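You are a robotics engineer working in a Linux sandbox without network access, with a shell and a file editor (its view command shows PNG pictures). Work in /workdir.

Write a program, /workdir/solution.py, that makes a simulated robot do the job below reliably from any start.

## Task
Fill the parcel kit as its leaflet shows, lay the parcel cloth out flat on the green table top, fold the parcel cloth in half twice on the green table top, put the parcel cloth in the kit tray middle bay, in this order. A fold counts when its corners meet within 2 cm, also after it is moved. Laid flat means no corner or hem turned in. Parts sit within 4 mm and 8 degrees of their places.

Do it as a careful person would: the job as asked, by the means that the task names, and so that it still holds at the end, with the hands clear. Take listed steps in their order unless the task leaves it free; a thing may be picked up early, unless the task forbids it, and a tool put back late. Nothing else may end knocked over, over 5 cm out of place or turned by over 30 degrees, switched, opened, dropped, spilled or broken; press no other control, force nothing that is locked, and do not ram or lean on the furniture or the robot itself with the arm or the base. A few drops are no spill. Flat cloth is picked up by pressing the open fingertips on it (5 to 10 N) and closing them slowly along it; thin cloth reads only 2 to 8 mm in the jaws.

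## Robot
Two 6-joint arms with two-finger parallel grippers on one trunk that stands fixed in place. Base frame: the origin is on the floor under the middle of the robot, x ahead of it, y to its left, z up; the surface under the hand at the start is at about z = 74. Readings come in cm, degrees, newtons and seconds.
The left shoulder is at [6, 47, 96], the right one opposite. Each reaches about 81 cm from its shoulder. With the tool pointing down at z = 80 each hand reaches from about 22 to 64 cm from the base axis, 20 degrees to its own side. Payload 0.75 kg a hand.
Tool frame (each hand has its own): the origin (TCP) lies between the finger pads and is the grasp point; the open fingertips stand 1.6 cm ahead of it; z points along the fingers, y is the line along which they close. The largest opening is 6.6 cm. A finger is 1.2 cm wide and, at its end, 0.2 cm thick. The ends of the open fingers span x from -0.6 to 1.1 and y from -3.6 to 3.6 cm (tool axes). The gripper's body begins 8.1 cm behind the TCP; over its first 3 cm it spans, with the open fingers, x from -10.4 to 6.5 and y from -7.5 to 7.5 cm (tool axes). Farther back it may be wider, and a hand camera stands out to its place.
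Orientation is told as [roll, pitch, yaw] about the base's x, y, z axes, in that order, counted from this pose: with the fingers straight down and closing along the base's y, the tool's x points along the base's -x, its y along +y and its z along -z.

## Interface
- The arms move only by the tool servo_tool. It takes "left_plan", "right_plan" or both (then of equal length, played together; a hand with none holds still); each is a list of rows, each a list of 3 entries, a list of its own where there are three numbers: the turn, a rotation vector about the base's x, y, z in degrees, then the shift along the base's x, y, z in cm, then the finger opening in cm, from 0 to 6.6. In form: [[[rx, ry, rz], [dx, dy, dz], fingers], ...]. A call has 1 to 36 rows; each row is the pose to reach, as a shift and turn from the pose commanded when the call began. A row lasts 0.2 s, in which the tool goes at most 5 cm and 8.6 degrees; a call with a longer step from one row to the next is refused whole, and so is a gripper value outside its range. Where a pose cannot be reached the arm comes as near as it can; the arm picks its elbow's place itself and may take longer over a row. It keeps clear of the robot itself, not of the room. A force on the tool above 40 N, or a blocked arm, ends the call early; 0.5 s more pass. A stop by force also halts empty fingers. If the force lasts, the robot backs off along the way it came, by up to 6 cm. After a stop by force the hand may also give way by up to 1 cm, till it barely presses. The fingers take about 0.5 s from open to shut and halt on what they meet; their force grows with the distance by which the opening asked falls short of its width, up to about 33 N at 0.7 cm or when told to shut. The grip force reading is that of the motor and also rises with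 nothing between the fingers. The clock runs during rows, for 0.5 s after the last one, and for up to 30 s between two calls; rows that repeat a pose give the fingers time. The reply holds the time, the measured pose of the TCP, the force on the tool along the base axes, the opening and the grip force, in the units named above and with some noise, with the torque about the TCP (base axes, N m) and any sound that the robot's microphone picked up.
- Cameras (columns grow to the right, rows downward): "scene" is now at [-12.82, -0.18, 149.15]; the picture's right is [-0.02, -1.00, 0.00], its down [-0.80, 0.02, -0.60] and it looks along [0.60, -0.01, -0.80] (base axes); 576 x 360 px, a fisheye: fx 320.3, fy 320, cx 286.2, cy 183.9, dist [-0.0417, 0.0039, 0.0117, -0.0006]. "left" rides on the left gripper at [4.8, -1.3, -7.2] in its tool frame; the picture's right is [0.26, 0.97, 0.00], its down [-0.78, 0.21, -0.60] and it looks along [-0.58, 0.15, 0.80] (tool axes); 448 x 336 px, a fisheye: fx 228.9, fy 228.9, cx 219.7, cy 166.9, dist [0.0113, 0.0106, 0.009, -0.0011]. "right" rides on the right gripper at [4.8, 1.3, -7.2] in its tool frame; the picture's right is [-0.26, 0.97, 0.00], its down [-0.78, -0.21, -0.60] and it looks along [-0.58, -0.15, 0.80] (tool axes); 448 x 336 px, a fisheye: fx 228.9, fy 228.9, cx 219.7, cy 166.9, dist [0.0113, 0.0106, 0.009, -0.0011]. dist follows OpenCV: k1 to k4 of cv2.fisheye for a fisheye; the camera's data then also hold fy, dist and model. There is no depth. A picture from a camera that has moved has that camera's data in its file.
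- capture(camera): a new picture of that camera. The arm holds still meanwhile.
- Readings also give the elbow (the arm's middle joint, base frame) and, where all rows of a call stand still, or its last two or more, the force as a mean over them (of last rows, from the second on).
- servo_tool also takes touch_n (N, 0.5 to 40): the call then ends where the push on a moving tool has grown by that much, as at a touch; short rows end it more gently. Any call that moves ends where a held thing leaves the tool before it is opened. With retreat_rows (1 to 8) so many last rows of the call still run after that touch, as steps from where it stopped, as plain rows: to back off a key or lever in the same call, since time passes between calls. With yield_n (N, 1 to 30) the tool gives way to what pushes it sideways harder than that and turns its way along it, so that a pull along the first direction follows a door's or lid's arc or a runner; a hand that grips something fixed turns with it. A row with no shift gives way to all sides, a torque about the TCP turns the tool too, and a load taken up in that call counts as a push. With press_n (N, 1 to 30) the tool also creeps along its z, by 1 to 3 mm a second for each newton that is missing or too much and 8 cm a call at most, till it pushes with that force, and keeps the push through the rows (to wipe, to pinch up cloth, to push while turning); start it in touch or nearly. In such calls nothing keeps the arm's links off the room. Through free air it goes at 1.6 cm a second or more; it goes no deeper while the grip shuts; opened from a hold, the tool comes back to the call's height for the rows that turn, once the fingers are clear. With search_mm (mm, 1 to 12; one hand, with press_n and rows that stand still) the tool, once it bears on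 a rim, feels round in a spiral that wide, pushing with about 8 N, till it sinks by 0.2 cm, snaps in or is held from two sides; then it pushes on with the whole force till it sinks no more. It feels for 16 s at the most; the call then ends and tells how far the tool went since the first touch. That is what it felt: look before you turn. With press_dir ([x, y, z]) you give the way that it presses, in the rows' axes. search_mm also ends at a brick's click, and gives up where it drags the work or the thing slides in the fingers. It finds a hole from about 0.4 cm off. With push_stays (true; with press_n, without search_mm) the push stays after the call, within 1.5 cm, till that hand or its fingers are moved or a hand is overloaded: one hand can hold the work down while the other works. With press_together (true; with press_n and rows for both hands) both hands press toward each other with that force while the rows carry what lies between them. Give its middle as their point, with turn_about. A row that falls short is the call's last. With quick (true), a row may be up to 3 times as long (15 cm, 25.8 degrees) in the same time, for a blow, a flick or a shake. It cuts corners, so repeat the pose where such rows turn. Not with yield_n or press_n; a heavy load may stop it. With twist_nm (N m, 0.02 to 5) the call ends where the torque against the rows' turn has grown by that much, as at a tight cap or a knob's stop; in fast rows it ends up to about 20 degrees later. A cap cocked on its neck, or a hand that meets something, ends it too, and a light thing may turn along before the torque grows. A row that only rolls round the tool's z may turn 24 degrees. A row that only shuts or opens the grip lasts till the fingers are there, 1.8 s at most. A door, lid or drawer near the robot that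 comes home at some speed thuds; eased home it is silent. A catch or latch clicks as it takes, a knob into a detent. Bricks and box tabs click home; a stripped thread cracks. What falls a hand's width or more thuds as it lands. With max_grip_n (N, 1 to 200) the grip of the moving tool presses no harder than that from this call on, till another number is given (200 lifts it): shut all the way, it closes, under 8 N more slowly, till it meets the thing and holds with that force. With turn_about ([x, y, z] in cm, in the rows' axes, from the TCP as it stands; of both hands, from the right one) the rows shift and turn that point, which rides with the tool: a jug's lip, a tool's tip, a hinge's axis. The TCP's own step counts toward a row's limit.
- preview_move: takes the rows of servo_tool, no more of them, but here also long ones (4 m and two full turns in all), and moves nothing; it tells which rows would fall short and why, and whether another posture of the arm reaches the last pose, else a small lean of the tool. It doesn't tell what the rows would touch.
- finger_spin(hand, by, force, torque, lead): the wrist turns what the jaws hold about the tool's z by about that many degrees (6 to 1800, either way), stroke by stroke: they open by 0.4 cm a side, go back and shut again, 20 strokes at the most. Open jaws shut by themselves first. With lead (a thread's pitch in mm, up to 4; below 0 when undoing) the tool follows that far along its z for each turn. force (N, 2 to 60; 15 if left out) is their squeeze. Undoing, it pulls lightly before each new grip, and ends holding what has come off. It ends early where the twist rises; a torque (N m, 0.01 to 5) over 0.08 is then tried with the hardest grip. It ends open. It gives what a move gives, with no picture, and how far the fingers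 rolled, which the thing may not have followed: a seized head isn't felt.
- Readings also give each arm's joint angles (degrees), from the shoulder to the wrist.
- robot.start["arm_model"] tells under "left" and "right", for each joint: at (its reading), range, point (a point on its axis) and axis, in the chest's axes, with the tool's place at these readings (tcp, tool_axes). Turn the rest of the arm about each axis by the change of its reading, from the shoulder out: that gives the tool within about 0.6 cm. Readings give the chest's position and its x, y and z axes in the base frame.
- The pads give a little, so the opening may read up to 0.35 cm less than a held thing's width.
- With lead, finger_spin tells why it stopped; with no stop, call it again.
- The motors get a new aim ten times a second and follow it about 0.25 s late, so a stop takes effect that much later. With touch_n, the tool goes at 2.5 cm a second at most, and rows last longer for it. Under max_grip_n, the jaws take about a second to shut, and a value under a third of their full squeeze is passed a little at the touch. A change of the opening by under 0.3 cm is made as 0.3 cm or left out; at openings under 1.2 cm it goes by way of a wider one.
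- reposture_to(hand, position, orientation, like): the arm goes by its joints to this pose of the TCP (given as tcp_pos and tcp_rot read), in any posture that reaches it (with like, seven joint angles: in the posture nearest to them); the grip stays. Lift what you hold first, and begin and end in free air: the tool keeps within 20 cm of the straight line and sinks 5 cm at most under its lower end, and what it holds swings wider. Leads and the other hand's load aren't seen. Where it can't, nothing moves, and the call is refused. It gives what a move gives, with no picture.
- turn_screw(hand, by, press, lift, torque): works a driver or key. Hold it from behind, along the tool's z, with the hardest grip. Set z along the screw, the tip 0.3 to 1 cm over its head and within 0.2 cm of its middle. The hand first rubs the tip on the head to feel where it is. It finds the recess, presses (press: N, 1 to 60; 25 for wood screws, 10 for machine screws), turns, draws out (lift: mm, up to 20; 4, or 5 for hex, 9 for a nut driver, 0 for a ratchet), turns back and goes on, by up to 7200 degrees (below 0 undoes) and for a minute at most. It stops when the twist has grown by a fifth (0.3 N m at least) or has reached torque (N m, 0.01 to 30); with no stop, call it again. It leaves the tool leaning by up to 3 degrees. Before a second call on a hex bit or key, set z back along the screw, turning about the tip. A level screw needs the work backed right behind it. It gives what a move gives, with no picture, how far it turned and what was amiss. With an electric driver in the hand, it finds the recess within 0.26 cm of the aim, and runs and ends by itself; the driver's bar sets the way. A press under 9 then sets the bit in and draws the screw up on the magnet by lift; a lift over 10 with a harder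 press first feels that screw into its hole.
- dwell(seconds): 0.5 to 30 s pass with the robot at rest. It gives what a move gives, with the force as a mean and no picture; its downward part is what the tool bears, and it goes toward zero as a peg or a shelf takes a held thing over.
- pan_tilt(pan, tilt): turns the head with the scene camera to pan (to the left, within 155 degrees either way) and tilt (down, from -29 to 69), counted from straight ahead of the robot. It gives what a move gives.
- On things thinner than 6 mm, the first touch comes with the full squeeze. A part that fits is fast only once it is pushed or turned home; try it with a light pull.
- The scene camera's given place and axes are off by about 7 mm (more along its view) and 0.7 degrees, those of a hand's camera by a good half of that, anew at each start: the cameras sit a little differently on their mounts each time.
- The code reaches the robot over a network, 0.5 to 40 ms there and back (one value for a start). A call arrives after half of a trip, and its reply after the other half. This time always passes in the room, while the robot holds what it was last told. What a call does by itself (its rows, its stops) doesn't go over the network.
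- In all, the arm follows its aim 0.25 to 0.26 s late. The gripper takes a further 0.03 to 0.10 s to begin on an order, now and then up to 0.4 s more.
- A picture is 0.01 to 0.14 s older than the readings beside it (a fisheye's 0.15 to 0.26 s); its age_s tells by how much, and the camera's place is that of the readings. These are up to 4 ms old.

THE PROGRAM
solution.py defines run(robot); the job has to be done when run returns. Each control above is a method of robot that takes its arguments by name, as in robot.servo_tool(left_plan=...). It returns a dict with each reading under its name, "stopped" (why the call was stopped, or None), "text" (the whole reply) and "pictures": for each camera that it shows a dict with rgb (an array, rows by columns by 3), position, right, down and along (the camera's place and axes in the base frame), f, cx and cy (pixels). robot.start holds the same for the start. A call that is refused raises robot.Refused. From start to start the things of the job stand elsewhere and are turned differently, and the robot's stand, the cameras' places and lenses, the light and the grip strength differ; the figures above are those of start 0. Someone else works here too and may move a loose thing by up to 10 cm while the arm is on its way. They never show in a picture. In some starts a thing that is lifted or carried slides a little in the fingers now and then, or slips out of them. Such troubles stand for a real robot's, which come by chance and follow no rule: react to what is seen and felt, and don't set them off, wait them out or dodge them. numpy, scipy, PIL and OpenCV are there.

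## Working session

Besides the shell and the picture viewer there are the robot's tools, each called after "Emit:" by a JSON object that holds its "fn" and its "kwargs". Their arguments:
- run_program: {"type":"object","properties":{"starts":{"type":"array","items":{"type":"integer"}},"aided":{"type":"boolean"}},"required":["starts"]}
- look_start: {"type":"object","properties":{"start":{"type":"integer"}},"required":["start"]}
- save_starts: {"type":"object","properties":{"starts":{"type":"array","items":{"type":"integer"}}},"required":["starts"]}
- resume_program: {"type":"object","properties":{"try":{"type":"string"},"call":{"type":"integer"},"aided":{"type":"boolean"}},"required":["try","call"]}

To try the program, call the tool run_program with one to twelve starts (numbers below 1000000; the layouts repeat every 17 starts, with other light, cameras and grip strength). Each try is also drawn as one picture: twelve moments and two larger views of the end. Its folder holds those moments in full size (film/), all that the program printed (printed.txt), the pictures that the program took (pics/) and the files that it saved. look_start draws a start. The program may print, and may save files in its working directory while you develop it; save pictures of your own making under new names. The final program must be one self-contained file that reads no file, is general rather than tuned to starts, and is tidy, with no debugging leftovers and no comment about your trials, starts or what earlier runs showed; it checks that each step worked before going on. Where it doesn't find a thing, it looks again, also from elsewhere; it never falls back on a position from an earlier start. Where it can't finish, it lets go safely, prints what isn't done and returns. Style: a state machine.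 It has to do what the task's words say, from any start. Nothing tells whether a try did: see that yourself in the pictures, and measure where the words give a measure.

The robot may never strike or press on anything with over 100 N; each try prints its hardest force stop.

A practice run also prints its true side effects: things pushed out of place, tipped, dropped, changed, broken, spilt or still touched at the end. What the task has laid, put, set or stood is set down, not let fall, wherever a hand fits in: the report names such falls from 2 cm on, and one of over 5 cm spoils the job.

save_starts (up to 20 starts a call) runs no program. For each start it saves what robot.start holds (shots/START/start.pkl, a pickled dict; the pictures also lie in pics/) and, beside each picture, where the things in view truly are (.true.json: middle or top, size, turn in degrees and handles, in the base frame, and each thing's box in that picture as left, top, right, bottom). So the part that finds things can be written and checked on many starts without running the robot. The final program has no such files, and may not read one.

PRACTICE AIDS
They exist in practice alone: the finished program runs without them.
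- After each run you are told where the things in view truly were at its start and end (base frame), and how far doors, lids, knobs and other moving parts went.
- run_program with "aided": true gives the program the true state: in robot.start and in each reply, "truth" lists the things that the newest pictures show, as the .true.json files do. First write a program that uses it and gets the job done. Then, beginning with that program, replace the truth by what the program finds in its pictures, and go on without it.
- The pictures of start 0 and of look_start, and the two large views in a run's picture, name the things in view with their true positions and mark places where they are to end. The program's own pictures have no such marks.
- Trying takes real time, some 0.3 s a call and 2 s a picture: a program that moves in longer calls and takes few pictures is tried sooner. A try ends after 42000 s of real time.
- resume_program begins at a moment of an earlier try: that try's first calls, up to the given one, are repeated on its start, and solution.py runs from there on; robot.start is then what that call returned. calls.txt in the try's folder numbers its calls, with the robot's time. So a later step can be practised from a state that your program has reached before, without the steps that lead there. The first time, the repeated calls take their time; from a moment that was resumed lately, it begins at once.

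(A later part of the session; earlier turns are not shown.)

```bash
cd /workdir; cat src/g_cloth.py src/z_job.py
```

```text
# ---------------------------------------------------------------- handling cloth

PLY = 0.1
LEANS = np.array([np.zeros(3)] + [angle * axis for angle in (12, 24, 36, 48) for axis in ring(12)])
LEANED = np.array([rot(lean) for lean in LEANS])


def trailing(end, away, length, drag, slack=0.0):
    """Stops that lay hanging cloth down so that it trails from just short of end in the direction away.

    It hangs taut all the way, so its tail is dragged a little; any slack is piled up halfway along.
    """
    laid, dragged, piled = np.array([[-0.12, 0.04, 0.16, 0.33, 0.55, 0.78, 0.92], [0, 0.25, 0.6, 0.7, 0.8, 0.9, 0.97],
                                     [1, 1, 1, 1, 0, 0, 0]])[..., None]
    length -= slack
    return (end + (length * (1 - laid.clip(0)) ** 1.7 + drag * (1 - dragged)) * away
            + (length * (1 - laid) + slack * piled + 0.7) * Z)


def grazing(tips, length, run):
    """Stops that sweep hanging cloth ahead over the table, from so far before the place for its tips, and then lay it down."""
    ahead = np.r_[-run, 2.5 - run, np.array([0.11, 0.47, 0.77, 0.93, 1]) * (length + 0.5)]
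    heights = np.r_[length + 5.2, length + 2.8, np.array([0.84, 0.6, 0.3, 0.1, 0]) * length + 0.7]
    return tips + ahead[:, None] * X + heights[:, None] * Z


def upright_yaw(T):
    return heading(swing(T[:3, 2], -Z) @ T[:3, 1]) - 90


def contact(T):
    """The point of the shut fingertips that bears on the table at this pose, in the tool's axes."""
    return PAD - 0.85 * np.clip(T[..., 2, :1] / 0.2, -1, 1) * X


class Grab:
    """A pinch: the open fingertips stand about a point, and close along a heading, give or take the slack.

    The cloth is then taken through the stops, with the hand's spins about the vertical; a stop is a
    place for the fingertips in the air, or another grab on the table.
    """

    def __init__(self, point, closing, opening, slack=0):
        self.point, self.closing, self.opening, self.slack = point, closing, opening, slack
        self.draw, self.stops, self.spins = np.zeros(3), (), ()
        self.widths, self.force = (0.12, OPEN), 9

    def attitudes(self, yaw):
        """The orientations of the tool that serve at this yaw, and their costs."""
        pitches = np.arange(-48, 49, 4)
        return tool(yaw, pitches), (pitches / 28) ** 2

    def shutting(self, T, share):
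        """The tool's pose when the fingers have shut by this share, if it stood at T with them open."""
        return T

    def opening_out(self, T, share):
        """The tool's pose when the fingers have opened by this share, if it stood at T with them shut."""
        return shifted(T, -0.9 * share * self.draw)

    def vary(self, width):
        """Changes the grab after it has ended at a wrong width; tells how far that moves the shut fingers."""
        self.opening = min(self.opening + 0.4, OPEN)
        return np.zeros(3)

    @classmethod
    def skid(cls, points, closings, opening, slack=0):
        """A grab that is not shut, but slides on the table through these points."""
        grab, *stops = (cls(point, closing, opening, slack=slack) for point, closing in zip(points, closings))
        grab.stops, grab.spins = stops, np.array(closings[1:]) - closings[0]
        return grab


class Touch(Grab):
    """Fingertips that only bear on a point, so that the hand may lean any way."""

    def attitudes(self, yaw):
        return LEANED @ tool(yaw), (norm(LEANS) / 30) ** 2


class Ear:
    """A corner whose edges run along and across."""

    def __init__(self, tip, along, across):
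        self.tip, self.axes = tip, np.array([along, across])


class Shove(Grab):
    """A pinch at an edge: the outer finger sets out so far inside an ear's edges, and shoves it to the inner one.

    That one stands still, higher by the thickness of the cloth under it; the hand moves on by its draw.
    """

    def __init__(self, ear, margins, opening, thickness, widths=(0.12, OPEN)):
        self.along, self.across = ear.axes
        super().__init__(ear.tip + margins @ ear.axes + opening / 2 * self.along, heading(self.along), opening)
        self.draw, self.thickness, self.widths = opening / 2 * self.along, thickness, widths

    def heel(self, slope):
        return rot(np.degrees(slope) * np.cross(self.along, Z))

    def attitudes(self, yaw):
        R, costs = super().attitudes(yaw)
        return self.heel(self.thickness / self.opening) @ R, costs

    def fingertip(self, T, opening):
        """Where the outer fingertip bears; for an opening below zero, the inner one."""
        return apply(T, contact(T) - opening / 2 * np.sign(T[:3, 1] @ self.along) * Y)

    def rocked(self, T, opening, slope, place):
        """The pose that is steeper than T by this slope, and has that fingertip at this place."""
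        return pose(place, self.heel(slope)) @ shifted(T, -self.fingertip(T, opening))

    def shutting(self, T, share):
        opening = max(self.opening * (1 - share), 2 * self.thickness)
        slope = min(self.thickness * np.interp(share, (0, 0.6), (0.9, 1.35)) / opening, 0.24)
        return self.rocked(T, opening, slope - self.thickness / self.opening,
                           self.fingertip(T, self.opening) + (self.opening - opening) * self.along)

    def vary(self, width):
        wider, shift = (-0.5, -0.5 * self.along) if width > self.widths[1] else (0.3, 0.6 * self.across)
        self.opening = min(self.opening + wider, OPEN)
        self.draw = self.opening / 2 * self.along
        return shift


class Hands:
    """Pinches cloth with one hand or both, carries it and lays it down."""

    def __init__(self, rig, cloth):
        self.rig, self.cloth = rig, cloth

    @property
    def holding(self):
        return [arm for arm in self.rig.arms if arm.grip == 0 and not arm.load and arm.width > 0.07]

    # ------------------------------------------------------------ planning

    def stances(self, arm, stop, yaw):
        """Poses and costs at a stop, for a hand that comes with about this yaw."""
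        if isinstance(stop, Grab):
            _, poses, costs = zip(*self.footings(arm, stop, yaw + wrap(stop.closing + 90 - yaw, 180)))
            return np.concatenate(poses), np.concatenate(costs)
        R = LEANED @ tool(yaw)
        poses = pose(stop - R @ PAD, R)
        return poses, (norm(LEANS) / 30) ** 2 + self.rig.effort(arm, poses, poses, 1.5, [self.cloth])

    def footings(self, arm, grab, yaw):
        """For each yaw about this one: that yaw, and poses and costs for the shut fingers."""
        for off in range(-grab.slack, grab.slack + 1, 15):
            R, costs = grab.attitudes(yaw + off)
            poses = pose(grab.point, R) @ pose(-contact(R))
            poses[:, 2, 3] += grab.point[2] - lowest_tip(poses, grab.opening)
            efforts = self.rig.effort(arm, poses, shifted(poses, 5 * Z), grab.opening, [self.cloth])
            if grab.draw.any():
                poses = shifted(poses, grab.draw)
                efforts = np.maximum(efforts, self.rig.effort(arm, poses, poses, 1.5, [self.cloth]))
            yield yaw + off, poses, costs + (off / 25) ** 2 + efforts

    def pinches(self, arm, grab):
        return [entry for flip in (-90, 90) for entry in self.footings(arm, grab, grab.closing + flip)
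                if np.isfinite(entry[2]).any()]

    def ease(self, arm, grab):
        return min((costs.min() for _, _, costs in self.pinches(arm, grab)), default=np.inf)

    def courses(self, arm, grab):
        """For each yaw at which the hand can pinch: the poses and costs at the pinch and at each stop."""
        for yaw, poses, costs in self.pinches(arm, grab):
            course = [(poses, costs)]
            for stop, spin in zip(grab.stops, grab.spins):
                course.append(self.stances(arm, stop, yaw + spin))
                if not np.isfinite(course[-1][1]).any():
                    break
            else:
                yield course

    def together(self, choices, before):
        """The cheapest cost and poses, one of each hand's choices, that keep the hands apart."""
        ranked = []
        for arm, (poses, costs) in choices.items():
            if before:
                jumps = np.abs(arm.ik(poses)[0] - arm.ik(before[arm])[0]).max(1)
                costs = np.where(jumps < 150, costs + norm(poses[:, :3, 2] - before[arm][:3, 2]), np.inf)
            best = np.argsort(costs)[:min(28, np.isfinite(costs).sum())]
            centres, radii = arm.balls(poses[best], 2.5)
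            ranked.append([(costs[k], poses[k], (own, radii)) for k, own in zip(best, centres)])
        for entries in sorted(itertools.product(*ranked), key=lambda entries: sum(e[0] for e in entries)):
            if len(entries) == 1 or apart(entries[0][2], entries[1][2]) > 2.0:
                return sum(e[0] for e in entries), {arm: e[1] for arm, e in zip(choices, entries)}
        return np.inf, None

    def plan(self, grabs):
        """The cost, and the hands' poses at the pinch and at each stop."""
        def least(courses):
            return sum(costs.min() * (0.2 if k else 1) for course in courses for k, (_, costs) in enumerate(course))

        best = (np.inf, None)
        options = itertools.product(*(list(self.courses(arm, grab)) for arm, grab in grabs.items()))
        for courses in sorted(options, key=least)[:25]:
            total, plan = 0, []
            for choices in zip(*courses):
                if max(total, least(courses)) < best[0]:
                    cost, poses = self.together(dict(zip(grabs, choices)), plan and plan[-1])
                    total += cost * (0.2 if plan else 1)
                    plan.append(poses)
            if len(plan) == len(courses[0]) and total < best[0]:
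                best = (total, plan)
        return best

    def onward(self, stops):
        """The poses that take the hands on through these stops; None if there are none."""
        plan = [{arm: arm.tcp for arm in stops}]
        for own in zip(*stops.values()):
            choices = {arm: self.stances(arm, stop, upright_yaw(arm.tcp)) for arm, stop in zip(stops, own)}
            plan.append(self.together(choices, plan[-1])[1])
            if not plan[-1]:
                return None
        return plan[1:]

    # ------------------------------------------------------------ moving

    def staging(self, arm, T, away):
        """A pose in free air, farther from the other hand, from which the tool glides to T."""
        poses = np.array([shifted(T, 1.5 * away + back * unit(arm.shoulder - pos(T)) + up * Z)
                          for back, up in ((5, 3), (5, 8), (2.5, 8), (0, 8))] + [T])
        ways = np.array([shifted(T, share * (pos(poses) - pos(T))) for share in (1, 0.7, 0.4)])
        gaps = self.rig.clearance(arm, ways.reshape(-1, 4, 4), alone=True).reshape(3, -1) + [[0], [0.5], [1]]
        return poses[np.where(arm.ik(poses)[1] > 0, np.minimum(gaps.min(0), 2.0), -np.inf).argmax()]

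    def hover(self, poses, openings):
        """Brings the hands over these poses, and parks a hand that has none."""
        for arm, opening in openings.items():
            arm.grip = opening
        above = {arm: shifted(T, 5 * Z) for arm, T in poses.items()}
        goals = {arm: arm.park for arm in self.rig.arms if norm(pos(arm.tcp) - pos(arm.park)) > 3} | above
        crowded = len(above) == 2 and apart(*(arm.balls(T, OPEN) for arm, T in above.items())) < 7
        if crowded:
            middle = np.mean([pos(T) for T in above.values()], 0)
            goals = {arm: self.staging(arm, T, unit(pos(T) - middle)) for arm, T in above.items()}
        self.rig.go_all(goals)
        if crowded:
            self.rig.glide({arm: [T] for arm, T in above.items()})

    def press(self, poses, force):
        """Presses the fingertips down at these poses; gives the poses at which they bear."""
        def push(poses):
            self.rig.must({arm: np.array([arm.pressing(arm.ik(T)[0], share * force) for share in (0, 0.4, 0.8, 1)])
                           for arm, T in poses.items()}, free=False, cloth="pressed")

        self.rig.glide({arm: [shifted(T, 0.3 * Z)] for arm, T in poses.items()}, 0.6, free=False, cloth="held")
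        push(poses)
        gaps = {arm: arm.tcp[2, 3] - T[2, 3] for arm, T in poses.items()}
        others = {arm: shifted(poses[arm], (gap - 0.07 * (gap > 0)) * Z) for arm, gap in gaps.items() if not -0.2 < gap < 0.16}
        if others:
            push(others)
        log('pressed', [(pos(a.tcp) - pos(T), a.force, a.tcp[2, 1] * 57, a.tcp[2, 0] * 57) for a, T in poses.items()])  # DBG
        return poses | others

    def stroke(self, poses, ways, openings, force):
        """Presses the fingertips down and takes them along their ways, while they slowly go to these openings."""
        poses = self.press(poses, force)
        rows = int(max(abs(openings[arm] - arm.width) for arm in poses) / 0.35) + 1
        paths = {arm: np.array([arm.pressing(arm.ik(ways[arm](T, share))[0], force)
                                for share in np.linspace(0, 1, rows + 1)[1:]]) for arm, T in poses.items()}
        self.rig.must(paths, free=False, openings=openings, cloth="pressed", max_grip_n=200)
        log('stroked', [(pos(a.tcp) - pos(ways[a](T, 1)), a.force, a.width) for a, T in poses.items()])  # DBG

    def level(self, shoves, poses):
        """Feels for the table with the outer fingers and for the cloth with the inner ones; gives the poses at which both bear."""
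        felt = {arm: [] for arm in poses}
        for side in (1, -1):
            openings = {arm: side * arm.width for arm in poses}
            self.press({arm: shoves[arm].rocked(T, openings[arm], 0.09 * side, shoves[arm].fingertip(T, openings[arm]))
                        for arm, T in poses.items()}, 5)
            for arm, T in poses.items():
                felt[arm].append((shoves[arm].fingertip(arm.tcp, openings[arm]) - shoves[arm].fingertip(T, openings[arm]))[2])
        log('level', [(a.name, shoves[a].thickness, 'table', felt[a][0], 'rise', shoves[a].thickness + felt[a][1] - felt[a][0]) for a in poses])  # DBG
        return {arm: shoves[arm].rocked(poses[arm], arm.width, np.clip(inner - outer, -0.25, 0.25) / arm.width,
                                        shoves[arm].fingertip(poses[arm], arm.width) + outer * Z)
                for arm, (outer, inner) in felt.items()}

    def drag(self, plan, force):
        """Presses the fingertips on the cloth at the plan's first poses, and slides it along through the others."""
        self.press(plan[0], force)
        for before, poses in zip(plan, plan[1:]):
            self.rig.glide({arm: [shifted(T, (arm.tcp - before[arm])[2, 3] * Z)] for arm, T in poses.items()},
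                           1.8, force, free=False, cloth="pressed")
            log('dragged', [(pos(a.tcp) - pos(T), a.force, np.degrees(np.arccos(-T[2, 2]))) for a, T in poses.items()])  # DBG
        self.lift(plan[0], 7)

    def pat(self, arm, first, last, force):
        """Pats the cloth down with the shut fingertips, in small steps from the first pose to the place of the last."""
        T, path = self.press({arm: first}, force)[arm], []
        steps = np.linspace(0, 1, 9)[:, None] * (pos(last) - pos(first))
        for before, step in zip(steps, steps[1:]):
            *air, down = arm.ik(shifted(T, np.array([before + 1.3 * Z, step + 1.6 * Z, step + 0.5 * Z, step])))[0]
            path += air + [arm.pressing(down, force)] * 2
        self.rig.must({arm: np.array(path)}, free=False, cloth="pressed")
        self.lift([arm], 7)

    def lift(self, arms, height):
        """Raises the fingertips to this height, whether or not the pleats stay in them."""
        self.rig.glide({arm: [shifted(arm.tcp, (TABLE + height - lowest_tip(arm.tcp)) * Z)] for arm in arms},
                       0.9, free=False, cloth="held")

    def take(self, grabs, poses):
        """Pinches until each hand holds cloth as thick as its grab is to catch."""
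        for attempt in range(4):
            starts = {arm: shifted(T, -grabs[arm].draw) for arm, T in poses.items()}
            self.rig.glide({arm: [shifted(T, Z)] for arm, T in starts.items()})
            if all(isinstance(grab, Shove) for grab in grabs.values()):
                starts = self.level(grabs, starts)
            self.stroke(starts, {arm: grabs[arm].shutting for arm in poses}, dict.fromkeys(poses, 0),
                        attempt + max(grabs[arm].force for arm in poses))
            self.lift(poses, 2.0)
            log('lifted', attempt, [(a.name, grabs[a].opening, a.width) for a in poses]); dbg.shots(self, 'pinched')  # DBG
            poses = {arm: T for arm, T in poses.items() if arm.width < 0.07
                     or attempt < 2 and not grabs[arm].widths[0] <= arm.width <= grabs[arm].widths[1]}
            if not poses:
                return
            widths = {arm: arm.width for arm in poses}
            if any(grabs[arm].draw.any() for arm in poses):
                self.undo(grabs, poses)
            poses = {arm: shifted(T, grabs[arm].vary(widths[arm])) for arm, T in poses.items()}
            self.rig.fingers({arm: grabs[arm].opening for arm in poses})
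        raise Retry("a pinch caught no cloth")

    def carry(self, plan, step=2.0, free=False):
        if not plan:
            raise Retry("the hands cannot carry the cloth that way")
        self.rig.glide({arm: [poses[arm] for poses in plan] for arm in plan[0]}, step, free=free, cloth="held")
        if len(self.holding) < len(plan[0]):
            raise Retry("the cloth has left the fingers")

    def stretch(self, poses):
        """Draws the hands apart along y until the cloth holds them back; tells how far apart they are then."""
        (left, right), lags = self.rig.arms, []
        for _ in range(22):
            poses = {left: shifted(poses[left], 0.8 * Y), right: shifted(poses[right], -0.8 * Y)}
            self.carry([poses], 1.0)
            span = norm(apply(left.tcp, PAD) - apply(right.tcp, PAD))
            lags.append((poses[left] - poses[right] - left.tcp + right.tcp)[1, 3])
            if lags[-1] > min(lags) + 0.8 or span > 41:
                break
        log('stretch', span, lags)  # DBG
        return span

    def undo(self, grabs, poses):
        """Opens the fingers while they press, which smooths the cloth between them."""
        self.stroke(poses, {arm: grabs[arm].opening_out for arm in poses}, {arm: grabs[arm].opening for arm in poses}, 6)
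        self.lift(poses, 1.8)

    def lay(self, grabs, plan):
        """Carries the cloth along the plan, undoes the pinches at its end, and draws the hands back."""
        self.carry(plan and plan[:-1] + [{arm: shifted(T, up * Z) for arm, T in plan[-1].items()} for up in (2.4, 0.9)], 1.7)
        dbg.shots(self, 'landing')  # DBG
        self.undo(grabs, plan[-1])
        self.rig.glide({arm: [shifted(arm.tcp, 7 * Z)] for arm in grabs})

    def loosen(self, arms, opening, move, way_out):
        """Opens the fingers a little while the hands make a small move, and draws them out of the cloth."""
        self.rig.glide({arm: [shifted(arm.tcp, move)] for arm in arms}, norm(move) / 4, free=False, cloth="held",
                       openings=dict.fromkeys(arms, opening))
        self.rig.glide({arm: [shifted(arm.tcp, way_out + onward) for onward in (0, 6 * Z + 2 * unit(arm.shoulder - pos(arm.tcp)))]
                        for arm in arms}, 1.2, free=False, cloth="held")

    def wipe(self, arm, shove, T):
        """Smooths an ear outward: the inner finger pins the cloth while the other sweeps over it."""
        self.rig.glide({arm: [shifted(T, 3.5 * Z)]}, 1.5, openings={arm: 0.9})
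        self.stroke({arm: T}, {arm: shove.opening_out}, {arm: OPEN}, 5)
        self.lift([arm], 8)

    def release(self, arms):
        self.rig.fingers({arm: 4.0 for arm in arms}, step=1.5)
        self.rig.glide({arm: [shifted(arm.tcp, 2 * Z), shifted(arm.tcp, 9 * Z)] for arm in arms}, 1.8)

# ---------------------------------------------------------------- the job

class Job:
    """The state machine. Each state gives the name of the next one."""

    PATIENCE = {"kit": 20, "cloth": 46}

    def __init__(self, robot):
        self.rig = Rig(robot)
        self.finder = Finder(self.rig)
        self.kit = Kit(self.rig, self.finder)
        self.cloth = Cloth(self.rig, self.finder)
        self.calibrated = False
        self.views = []

    @property
    def carrier(self):
        return next((arm for arm in self.rig.arms[::-1] if arm.load), None)

    @property
    def progress(self):
        return sum(slot.thing is not None for slot in self.kit.slots) + self.cloth.stage

    def wake(self):
        rig = self.rig
        rig.call("pan_tilt", pan=-3, tilt=52)
        rig.must({arm: arm.line(arm.tcp, pose(pos(arm.tcp) * (0, 1, 0) + (28, 0, 106), DOWN)) for arm in rig.arms})
        rig.park(*rig.arms)
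        return "calibrate"

    def calibrate(self):
        self.finder.overview()
        snap('scene', self.finder.scene)  # DBG
        self.views = self.finder.calibrate()
        self.calibrated = True
        return "survey"

    def survey(self):
        self.finder.look_around(self.views)
        for t in self.finder.parts: log(t.shape.name, t.T, dbg.truth(t) if t.T is not None else '')  # DBG
        self.views = []
        return "take"

    def take(self):
        return self.kit.take() if self.kit.slot else "inspect"

    def pass_on(self):
        self.kit.pass_block()
        return "seat"

    def set_down(self):
        self.kit.set_down(self.carrier)
        return "take"

    def seat(self):
        self.kit.seat()
        return "take"

    def inspect(self):
        return self.cloth.inspect()

    def draw_out(self):
        return self.cloth.draw_out()

    def spread(self):
        return self.cloth.spread()

    def pull(self):
        return self.cloth.pull()

    def pat(self):
        return self.cloth.pat()

    def fetch(self):
        return self.cloth.fetch()

    def fold(self):
        return self.cloth.fold()

    def fold_over(self):
        return self.cloth.fold_over()

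    def slide(self):
        return self.cloth.slide()

    def stow(self):
        return self.cloth.stow()

    def square(self):
        return self.cloth.square()

    def check(self):
        return self.cloth.check()

    def regain(self):
        """Lays down whatever of the cloth the hands still hold."""
        self.cloth.put_down()
        return "inspect"

    def recover(self):
        """Frees the hands, looks at everything anew, and goes back to the step that is due."""
        rig, finder, kit = self.rig, self.finder, self.kit
        for arm in rig.arms[::-1]:
            if arm.load and not holds(arm, arm.load.shape):
                if rig.other(arm).load is None:
                    arm.load.T = arm.tcp @ arm.held
                    finder.lose(arm.load)
                arm.load = None
        if rig.left.load and rig.right.load:
            kit.let_go(rig.left, OPEN, 8)
        for arm in rig.arms:
            if not arm.load and arm.grip < 1:
                rig.fingers({arm: OPEN})
            rig.rise(arm)
        if not self.calibrated:
            rig.park(*rig.arms)
            return "calibrate"
        if not self.carrier:
            kit.check_slot()
        rig.park(*rig.arms)
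        tray = finder.tray.T
        finder.refresh(finder.overview())
        snap('recover', finder.scene)  # DBG
        if not self.carrier:
            finder.look_around([finder.scene], (False, True), finder.trace)
            return "take"
        arm, thing = self.carrier, self.carrier.load
        moved = norm(pos(finder.tray.T) - pos(tray)) > 1
        crowded = kit.staging(arm, thing, arm.held, kit.free_spots(thing))[1] is None
        if thing.standing and thing.shape is kit.slot.shape and (moved or crowded):
            return "seat" if arm is rig.right else "pass on" if isinstance(thing.shape, Block) else "set down"
        return "set down"

    def give_up(self):
        """Puts down what the hands hold, and tells what is left to do."""
        left = [f"the {slot.shape.name} is not in its place" for slot in self.kit.slots if not slot.thing]
        print("Not done:", "; ".join(left + list(Cloth.DUTIES[self.cloth.stage:])))
        for arm in self.rig.arms[::-1]:
            if arm.load:
                self.kit.abandon(arm)
        if not self.kit.slot:
            self.cloth.put_down()
        return "finish"

    def finish(self):
        for arm in self.rig.arms:
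            self.rig.rise(arm)
        self.rig.park(*self.rig.arms)
        return "done"

    STATES = {"wake": wake, "calibrate": calibrate, "survey": survey, "take": take, "pass on": pass_on,
              "set down": set_down, "seat": seat, "recover": recover, "inspect": inspect, "draw out": draw_out,
              "pull": pull, "pat": pat, "spread": spread, "fetch": fetch, "fold": fold, "fold over": fold_over,
              "slide": slide, "stow": stow, "square": square, "check": check, "regain": regain, "give up": give_up, "finish": finish}

    def run(self, state="wake"):
        best, idle = self.progress, 0
        while state != "done":
            dbg.mark(self, state, globals())  # DBG
            try:
                state = self.STATES[state](self)
            except Retry as problem:
                print(f"{state}: {problem}")
                log('RETRY', problem)  # DBG
                state = {"give up": "finish", "finish": "done"}.get(state, "recover" if self.kit.slot else "regain")
            best, idle = max(best, self.progress), 0 if self.progress > best else idle + 1
            if idle >= self.PATIENCE["kit" if self.kit.slot else "cloth"] and state not in ("give up", "finish", "done"):
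                state = "give up"


def run(robot):
    if (again := dbg.resumed(robot, globals())): return again[0].run(again[1])  # DBG
    Job(robot).run()
```

```bash
cd /workdir; cat dev/sim.py; ls dev/*.py | tr '\n' ' '
```

```text
"""Offline cloth model (dev only). Table at z=0, cm, vertex mass 1."""
import sys, numpy as np, cv2; sys.path.insert(0, '/workdir/dev')
from jit import *
import jit
from scipy.spatial.transform import Rotation as Ro, Slerp
X, Y, Z = np.eye(3); G = 650.; DT = 2e-4; SUB = 15; NAR = 4; TICK = DT * SUB * NAR
def unit(v): return v / np.linalg.norm(v)
def rz(a): return Ro.from_rotvec(np.radians(a) * Z).as_matrix()
def rv(v): return Ro.from_rotvec(np.radians(v)).as_matrix()
def tool(closing, pitch=0, heel=0):
    "fingers down, closing along this heading; pitch leans the fingers' direction toward closing-90; heel lowers the +closing finger"
    return rz(closing - 90) @ rv(-pitch * Y) @ rv(-heel * X) @ np.diag([-1., 1, -1])
class Hand:
    def __init__(h, p): h.p = np.array(p, float); h.R = tool(90); h.w = 4.; h.dz = 0; h.dw = 0; h.F = np.zeros(3); h.grip = 0; h.roll = 0; h.stuck = None
    @property
    def tip(h): return h.p + h.dz * Z
    def verts(h):
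        w = max(h.w + h.dw, 0); out = []
        for s in (1, -1):
            out += [(x, s * (w / 2 + t), 0) for x, t in ((-.7, 0), (.7, 0), (.7, .2), (-.7, .2))]
            out += [(x, s * (w / 2 + t), -6.6) for x, t in ((-2.8, 0), (3., 0), (3., 2.4), (-2.8, 2.4))]
        return h.tip + np.array(out) @ (h.R @ rv(h.roll * X)).T
BOX = [(0, 1, 2), (0, 2, 3)] + [t for k in range(4) for t in ((k, (k + 1) % 4, 4 + (k + 1) % 4), (k, 4 + (k + 1) % 4, 4 + k))]
class Sim:
    def __init__(s, nx=19, ny=26, leg=1.3, shear=.05, mut=.45, muc=.8, muf=1.6, gap=.36, alt=False):
        s.nx, s.ny = nx, ny; n = s.n = nx * ny; s.NEWTON = 1.5e5
        s.rest = np.array([(x, y, 0) for x in np.linspace(-14.5, 14.5, nx) for y in np.linspace(-20.3, 20.3, ny)])
        I = np.arange(n).reshape(nx, ny); s.I = I; s.corners = [I[0, -1], I[-1, -1], I[-1, 0], I[0, 0]]; T = []
        for i in range(nx - 1):
            for j in range(ny - 1):
                a, b, c, d = I[i, j], I[i + 1, j], I[i + 1, j + 1], I[i, j + 1]
                T += [(a, b, d), (b, c, d)] if alt and (i + j) % 2 else [(a, b, c), (a, c, d)]
        s.nt = len(T); T += [tuple(n + 8 * f + np.array(t)) for f in range(4) for t in BOX]; s.T = T = np.array(T)
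        opp = {}
        for t in T:
            for k in range(3): opp.setdefault(tuple(sorted((t[k], t[k - 1]))), []).append(t[k - 2])
        E = np.array(sorted(opp)); ne = (E[:, 0] < n).sum(); N = n + 32
        def rec(*cols): return np.ascontiguousarray(np.repeat(np.stack(cols, 1).astype(float)[..., None], 4, -1))
        d = s.rest[E[:ne, 0]] - s.rest[E[:ne, 1]]; diag = np.abs(d[:, 0] * d[:, 1]) > .1
        ED = rec(E[:ne, 0], E[:ne, 1], np.linalg.norm(d, axis=1), np.where(diag, 3e6 * shear, 3e6))
        area = 29 * 40.6 / (nx - 1) / (ny - 1); B = leg ** 3 * G / area; H = []
        for (a, b), o in opp.items():
            if a < n and len(o) == 2:
                p = s.rest[[a, b, *o]]; cot = lambda u, v: u @ v / np.linalg.norm(np.cross(u, v))
                c01, c02, c03, c04 = cot(p[1] - p[0], p[2] - p[0]), cot(p[1] - p[0], p[3] - p[0]), cot(p[0] - p[1], p[2] - p[1]), cot(p[0] - p[1], p[3] - p[1])
                H.append([a, b, *o, *(np.array([c03 + c04, c01 + c02, -c01 - c03, -c02 - c04]) * np.sqrt(B / area))])
        HI = rec(*np.array(H).T)
        P = s.P = np.zeros((N, 9, 4)); P[:n, 4] = 0; P[n:, 4] = 1     # x, v, f, table spring, kinematic, force sum
        EE = rec(E[:, 0], E[:, 1]); TT = rec(*T.T); bE = np.zeros((len(E), 2, 4)); bT = np.zeros((len(T), 2, 4))
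        CV = np.zeros((30000, 5, 4)); CE = np.zeros((60000, 5, 4)); K = np.zeros((30000, 13, 4))
        s.SP = SP = np.zeros((N * len(T) + len(E) ** 2, 2, 4)); ncv, nce, nk, now = var(), var(), var(), var(); s.counts = ncv, nce, nk; s.now = now
        M = .8; W = (1, 1, 1, 0)
        def vt(r):
            p, a, b, c = (Row(P, r[k])[0] for k in range(4)); u, v, q = b - a, c - a, p - a
            uu, uv, vv, qu, qv = u @ u, u @ v, v @ v, q @ u, q @ v; inv = 1 / (uu * vv - uv * uv + 1e-9)
            l, m = (vv * qu - uv * qv) * inv, (uu * qv - uv * qu) * inv
            return l, m, q - u * l - v * m, vmin(vmin(l, m), 1 - l - m)
        def ee(r):
            a, b, c, d = (Row(P, r[k])[0] for k in range(4)); u, v, q = b - a, d - c, a - c
            uu, uv, vv, qu, qv = u @ u, u @ v, v @ v, q @ u, q @ v
            l = clip((uv * qv - vv * qu) / (uu * vv - uv * uv + 1e-7), 0, 1); m = clip((uv * l + qv) / vv, 0, 1); l = clip((uv * m - qu) / uu, 0, 1)
            return l, m, q + u * l - v * m
        @compiled
        def broad():
            for A, bb, k in ((EE, bE, 2), (TT, bT, 3)):
                for i in loop(0, len(A)):
                    r = Row(A, i); ps = [Row(P, r[j])[0] for j in range(k)]; b = Row(bb, i)
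                    b[0] = vmin(vmin(ps[0], ps[1]), ps[-1]) - (gap + M) / 2 * (1 if k == 2 else 2); b[1] = vmax(vmax(ps[0], ps[1]), ps[-1]) + (gap + M) / 2 * (1 if k == 2 else 2)
            ncv.set(0); nce.set(0)
            for i in loop(0, N):
                p = Row(P, i)[0]; lim = var(len(T))
                with less(n - .5, i): lim.set(s.nt)
                for j in loop(0, lim):
                    b = Row(bT, j)
                    with allless(b[0], p), allless(p, b[1]):
                        t = Row(TT, j); c = Row(CV, ncv); c[0] = i; c[1] = t[0]; c[2] = t[1]; c[3] = t[2]; c[4] = i * len(T) + j
                        z = (t[0] - i) * (t[1] - i) * (t[2] - i)
                        with less(.5, z * z):
                            l, m, d, ins = vt(c)
                            with less(-.5, ins), less(d @ d, (gap + M) ** 2), less(ncv, len(CV) - 1): ncv.set(ncv + 1)
            for i in loop(0, int(ne)):
                a = Row(bE, i); lo, hi = a[0], a[1]; e = Row(EE, i); e0, e1 = e[0], e[1]
                for j in loop(i + 1, len(E)):
                    b = Row(bE, j)
                    with allless(b[0], hi), allless(lo, b[1]):
                        t = Row(EE, j); t0, t1 = t[0], t[1]; z = (t0 - e0) * (t0 - e1) * (t1 - e0) * (t1 - e1)
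                        with less(.5, z * z):
                            c = Row(CE, nce); c[0] = e0; c[1] = e1; c[2] = t0; c[3] = t1; c[4] = i * len(E) + j + N * len(T)
                            d = ee(c)[2]
                            with less(d @ d, (gap + M) ** 2), less(nce, len(CE) - 1): nce.set(nce + 1)
        def add(c, ws, d, share):
            dist = sqrt(d @ d + 1e-12); kin = vmax(Row(P, c[0])[4], Row(P, c[3])[4]); reach = gap + kin * (.2 - gap)
            with less(dist, reach + .14), less(nk, len(K) - 1):
                k = Row(K, nk); nk.set(nk + 1)
                for j in range(4): k[j] = c[j]; k[4 + j] = ws[j]
                k[8] = d / dist; k[9] = reach; k[10] = muc + kin * (muf - muc); k[11] = c[4]; k[12] = (2e6 + kin * 2.5e6) * share
                sp = Row(SP, c[4]); old = sp[0]
                with less(old[3], now - 1.5): sp[0] = 0
                with less(now - 1.5, old[3]), less(sp[1] @ k[8], -.5), less(dist, .25), less(.5, C(share)): k[8] = -k[8]
                sp[0] = sp[0] * W + now * (0, 0, 0, 1); sp[1] = k[8]
        @compiled
        def advance():
            for _ in loop(0, NAR):
                nk.set(0); now.set(now + 1)
                for i in loop(0, ncv):
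                    c = Row(CV, i); l, m, d, ins = vt(c)
                    with less(0, ins): add(c, (1, l + m - 1, -l, -m), d, 1)
                for i in loop(0, nce):
                    c = Row(CE, i); l, m, d = ee(c)
                    add(c, (1 - l, l, m - 1, -m), d, clip(l * (1 - l) * 50, .3, 1) * clip(m * (1 - m) * 50, .3, 1))
                for i in loop(0, N): Row(P, i)[6] = 0
                for i in loop(0, nk):
                    k = Row(K, i)
                    for j in range(4): p = Row(P, k[j]); w = k[4 + j]; p[6] = p[6] + vmax(w, -w) * k[12] * (1 - p[4])
                for i in loop(0, nk):
                    k = Row(K, i); ls = [Row(P, k[j])[6] * k[4 + j] for j in range(4)]; ls = [vmax(l, -l) for l in ls]
                    k[12] = k[12] * vmin(1, 1.6e7 / ((ls[0] + ls[1]) + (ls[2] + ls[3]) + 1))
                for _ in loop(0, SUB):
                    for i in loop(0, int(ne)):
                        e = Row(ED, i); a, b = Row(P, e[0]), Row(P, e[1]); d = b[0] - a[0]; L = sqrt(d @ d); d = d * (1 / L)
                        f = d * ((L - e[2] + ((b[1] - a[1]) @ d) * 1e-4) * e[3]); a[2] = a[2] + f; b[2] = b[2] - f
                    for i in loop(0, len(HI)):
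                        h = Row(HI, i); ps = [Row(P, h[j]) for j in range(4)]; ws = [h[4 + j] for j in range(4)]
                        ts = [(p[0] + p[1] * .02) * w for p, w in zip(ps, ws)]; t = (ts[0] + ts[1]) + (ts[2] + ts[3])
                        for p, w in zip(ps, ws): p[2] = p[2] - t * w
                    for i in loop(0, nk):
                        k = Row(K, i); ps = [Row(P, k[j]) for j in range(4)]; ws = [k[4 + j] for j in range(4)]; nn = k[8]
                        ts = [p[0] * w for p, w in zip(ps, ws)]; pen = k[9] - ((ts[0] + ts[1]) + (ts[2] + ts[3])) @ nn
                        with less(0, pen):
                            ts = [p[1] * w for p, w in zip(ps, ws)]; v = (ts[0] + ts[1]) + (ts[2] + ts[3]); vn = v @ nn
                            fn = vmax(pen - vn * 1.2e-4, 0); sp = Row(SP, k[11]); old = sp[0]; u = old * W + v * DT; u = u - nn * (u @ nn)
                            ft = u + (v - nn * vn) * 1e-4; r = vmin(k[10] * fn / sqrt(ft @ ft + 1e-18), 1); sp[0] = u * r + old * (0, 0, 0, 1)
                            f = (nn * fn - ft * r) * k[12]
                            for p, w in zip(ps, ws): p[2] = p[2] + f * w
                    for i in loop(0, n):
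                        p = Row(P, i); x, v = p[0], p[1]; f = var(p[2] + (0, 0, -G, 0) - v * 2.); pen = p[5] - x[2]
                        with less(0, pen):
                            fn = vmax(pen - v[2] * 1.2e-4, 0); u = (p[3] + v * DT) * (1, 1, 0, 0); r = vmin(mut * fn / sqrt(u @ u + 1e-18), 1); u = u * r; p[3] = u
                            f.set(f + (fn * (0, 0, 1, 0) - u) * 5e6)
                        v = v + f * DT; v = v * vmin(150 / sqrt(v @ v + 1e-9), 1); v = v + (p[8] - v) * p[7]; p[1] = v; p[0] = x + v * DT; p[2] = 0
                    for i in loop(n, N):
                        p = Row(P, i); p[0] = p[0] + p[1] * DT; p[5] = p[5] + p[2]; p[2] = 0
        s.broad, s.advance = broad, advance; s.flat()
    @property
    def x(s): return s.P[:s.n, 0, :3]
    @property
    def c(s): return s.x[s.corners].copy()
    def flat(s, centre=(0, 0), yaw=0): s.put(s.rest @ rz(yaw).T + (*centre, .12))
    def put(s, x):
        s.P[:, :4] = 0; s.now.value[:] += 9; s.x[:] = x; s.P[:s.n, 5] = .12 + np.random.uniform(0, .07, (s.n, 1)); s.hands = [Hand((0, 60, 30)), Hand((0, -60, 30))]; s.L, s.R = s.hands; s.place(); s.film = []
    def place(s): s.P[s.n:, 0, :3] = np.vstack([h.verts() for h in s.hands])
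    def tick(s):
        n = s.n; s.P[n:, 1, :3] = (np.vstack([h.verts() for h in s.hands]) - s.P[n:, 0, :3]) / TICK
        s.P[:n, 7] = 0
        for h in s.hands:
            if h.w > -.1: h.stuck = None
            elif h.w < -.5 and h.stuck is None:
                q = (s.x - h.tip) @ h.R; m = (q[:, 2] < .1) & (q[:, 2] > -3) & (np.abs(q[:, 0]) < 1.) & (np.abs(q[:, 1]) < 1.2); h.stuck = np.flatnonzero(m), q[m]
            if h.stuck is not None: i, q = h.stuck; s.P[i, 7] = .05; s.P[i, 8, :3] = (h.tip + q @ h.R.T - s.x[i]) / TICK
        s.P[n:, 5] = 0; s.broad(); s.advance()
        for k, h in enumerate(s.hands):
            q = s.P[n + 16 * k:n + 16 * k + 16]; f = q[:, 5, :3] / (SUB * NAR); f[:, 2] += np.maximum(-q[:, 0, 2], 0) * 3e6
            h.F = f.sum(0) / s.NEWTON; y = h.R[:, 1]; h.grip = (f[:8].sum(0) - f[8:].sum(0)) @ y / 2 / s.NEWTON
            h.dz += np.clip((h.F[2] - h.dz * 12) / 220, -.06, .1); h.dw = max(0, -h.w, h.dw + np.clip((h.grip - min(h.dw * 14, 6.5)) / 200, -.06, .15))
            h.roll += np.clip((np.cross(q[:, 0, :3] - h.tip, f).sum(0) @ h.R[:, 0] / s.NEWTON - h.roll * 12) / 40, -.3, .3)
    def wait(s, t):
        for _ in range(int(t / TICK)): s.tick()
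    def jump(s, h, p, R=None, w=None):
        h.p = np.array(p, float); h.R = h.R if R is None else R; h.w = h.w if w is None else w; h.dz = h.dw = h.roll = 0; s.place()
    def move(s, goals, v=14., vw=7.):
        "goals: hand -> (p, R, w), any of them None"
        st = {h: (h.p.copy(), h.R.copy(), h.w) for h in goals}
        g = {h: [a if b is None else b for a, b in zip(st[h], (*goals[h], None, None))] for h in goals}
        rot = {h: Ro.from_matrix(g[h][1] @ st[h][1].T).as_rotvec() for h in goals}
        t = max(max(np.linalg.norm(g[h][0] - st[h][0]) / v, np.linalg.norm(rot[h]) / 1.6, abs(g[h][2] - st[h][2]) / vw) for h in goals)
        m = max(int(t / TICK), 1)
        for u in np.arange(1, m + 1) / m:
            for h in goals: h.p = st[h][0] + u * (g[h][0] - st[h][0]); h.R = Ro.from_rotvec(u * rot[h]).as_matrix() @ st[h][1]; h.w = st[h][2] + u * (g[h][2] - st[h][2])
            s.tick()
    def gaps(s):
        c = s.c; d = lambda a, b: round(float(np.linalg.norm(c[a] - c[b])), 1)
        return dict(d01=d(0, 1), d32=d(3, 2), d03=d(0, 3), d12=d(1, 2), d02=d(0, 2), d13=d(1, 3))
    def tangles(s):
        from scipy.spatial import cKDTree
        x = s.x; T = s.T[:s.nt]; E = np.unique(np.sort(np.vstack([T[:, [0, 1]], T[:, [1, 2]], T[:, [2, 0]]]), 1), axis=0)
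        pr = cKDTree(x[E].mean(1)).sparse_distance_matrix(cKDTree(x[T].mean(1)), 2.6, output_type='ndarray'); e, t = E[pr['i']], T[pr['j']]
        ok = ~(e[:, :, None] == t[:, None]).any((1, 2)); e, t = x[e[ok]], x[t[ok]]; A = np.stack([t[:, 1] - t[:, 0], t[:, 2] - t[:, 0], e[:, 0] - e[:, 1]], -1)
        ok = np.abs(np.linalg.det(A)) > 1e-6; u = np.linalg.solve(A[ok], (e[:, 0] - t[:, 0])[ok][..., None])[..., 0]
        return int(((u > 0).all(1) & (u[:, 0] + u[:, 1] < 1) & (u[:, 2] < 1)).sum())
    def snap(s, name=''): s.film.append((name + (' T%d' % s.tangles()), s.P[:, 0, :3].copy()))
    def draw(s, x, name, centre, az, el, span, size):
        d = -np.array([np.cos(np.radians(el)) * np.cos(np.radians(az)), np.cos(np.radians(el)) * np.sin(np.radians(az)), np.sin(np.radians(el))])
        r = unit(np.cross(d, Z)); u = np.cross(d, r); w, h = size; k = w / span; q = (x - centre) @ np.array([r, u, d]).T * (k, k, 1) + (w / 2, h / 2, 0)
        im = np.zeros((h, w, 3), np.uint8); im[:] = (60, 110, 70); zb = np.full((h, w), 1e9); light = unit(np.array([-.4, .5, 1]) - .6 * d)
        for i, t in enumerate(s.T):
            a = q[t]; lo, hi = np.maximum(a[:, :2].min(0).astype(int), 0), np.minimum(a[:, :2].max(0).astype(int) + 1, (w, h))
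            if (hi <= lo).any() or abs(np.linalg.det(np.c_[a[:, :2], np.ones(3)])) < 1e-3: continue
            gx, gy = np.meshgrid(np.arange(lo[0], hi[0]), np.arange(lo[1], hi[1])); b = np.stack([gx, gy, np.ones_like(gx)], -1) @ np.linalg.inv(np.c_[a[:, :2], np.ones(3)])
            z = b @ a[:, 2]; Zb = zb[lo[1]:hi[1], lo[0]:hi[0]]; m = (b.min(-1) >= 0) & (z < Zb); nrm = unit(np.cross(x[t[1]] - x[t[0]], x[t[2]] - x[t[0]]))
            sh = .4 + .6 * abs(nrm @ light); I = im[lo[1]:hi[1], lo[0]:hi[0]]
            if i >= s.nt: m &= (gx + gy) % 2 == 0; I[m] = 90 * sh; continue
            I[m] = np.array((245, 230, 200) if nrm @ d < 0 else (170, 200, 250)) * sh; Zb[m] = z[m]
            edge = np.abs(b @ s.rest[t][:, :2]); I[m & ((edge[..., 0] > 14.35) | (edge[..., 1] > 20.15))] = (200, 30, 30)
        for j, c in enumerate(s.corners): cv2.putText(im, str(j), tuple(q[c, :2].astype(int)), 0, .4, (0, 0, 0), 1)
        cv2.putText(im, name, (3, 12), 0, .4, (255, 255, 0), 1); return im
    def show(s, centre=(0, 0, 3), az=215, el=30, span=55, size=(400, 260), cols=4, film=None, path='/workdir/pics/a.png'):
        ims = [s.draw(x, name, np.array(centre), az, el, span, size) for name, x in film or s.film]; ims += [ims[0] * 0] * (-len(ims) % cols)
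        cv2.imwrite(path, np.vstack([np.hstack(ims[i:i + cols]) for i in range(0, len(ims), cols)])[..., ::-1])
    def folded(s, x, axis, at, r=.6, lift=0):
        "folds the part with coordinate > at over (rough start state)"
        x = x.copy(); u = x[:, axis] - at + np.pi * r / 2; h = x[:, 2] - .12; a = np.clip(u / r, 0, np.pi); m = u > 0
        x[m, axis] = (at - np.pi * r / 2 + (r - h) * np.sin(a) - np.maximum(u - np.pi * r, 0))[m]; x[m, 2] = (.12 + r - (r - h) * np.cos(a))[m]; return x
if __name__ == '__main__':
    import time
    s = Sim(); t = time.time(); s.put(s.folded(s.x, 0, 0)); s.wait(1); print(time.time() - t, s.x[:, 2].max(), s.c.round(2), [v.value[0] for v in s.counts])
    t = time.time(); s.put(s.folded(s.x, 1, 0, 2.2)); s.wait(1); print(time.time() - t, s.x[:, 2].max(), s.c.round(2), [v.value[0] for v in s.counts], np.abs(s.P[:s.n, 1]).max())
dev/a1.py dev/build.py dev/cal1.py dev/cal2.py dev/cal2g.py dev/cal3.py dev/cal4.py dev/cam.py dev/carve.py dev/ck.py dev/col.py dev/crop.py dev/cv.py dev/d1.py dev/dbg.py dev/e1.py dev/e10.py dev/e11.py dev/e12.py dev/e13.py dev/e14.py dev/e2.py dev/e3.py dev/e4.py dev/e5.py dev/e6.py dev/e7.py dev/e8.py dev/e8_tail.py dev/e9.py dev/e9_tail.py dev/fake.py dev/fit0.py dev/flatlog.py dev/hangs.py dev/jit.py dev/kin.py dev/lib.py dev/m.py dev/ol.py dev/prim.py dev/q1.py dev/rounds.py dev/s1.py dev/s2.py dev/s3.py dev/sim.py dev/strat.py dev/t1.py dev/t10.py dev/t11.py dev/t12.py dev/t13.py dev/t14.py dev/t15.py dev/t16.py dev/t17.py dev/t18.py dev/t19.py dev/t2.py dev/t20.py dev/t21.py dev/t22.py dev/t23.py dev/t24.py dev/t25.py dev/t26.py dev/t27.py dev/t28.py dev/t3.py dev/t30.py dev/t31.py dev/t32.py dev/t33.py dev/t34.py dev/t35.py dev/t36.py dev/t37.py dev/t38.py dev/t39.py dev/t4.py dev/t40.py dev/t41.py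 dev/t42.py dev/t43.py dev/t44.py dev/t45.py dev/t46.py dev/t47.py dev/t48.py dev/t49.py dev/t5.py dev/t50.py dev/t51.py dev/t52.py dev/t53.py dev/t54.py dev/t55.py dev/t56.py dev/t57.py dev/t58.py dev/t59.py dev/t6.py dev/t60.py dev/t61.py dev/t62.py dev/t63.py dev/t64.py dev/t65.py dev/t66.py dev/t67.py dev/t68.py dev/t69.py dev/t7.py dev/t70.py dev/t71.py dev/t72.py dev/t73.py dev/t8.py dev/t9.py dev/tl.py dev/tl2.py dev/tops.py dev/tops2.py dev/vw.py dev/xp.py dev/z2.py dev/zoom.py dev/zoom1.py 
```

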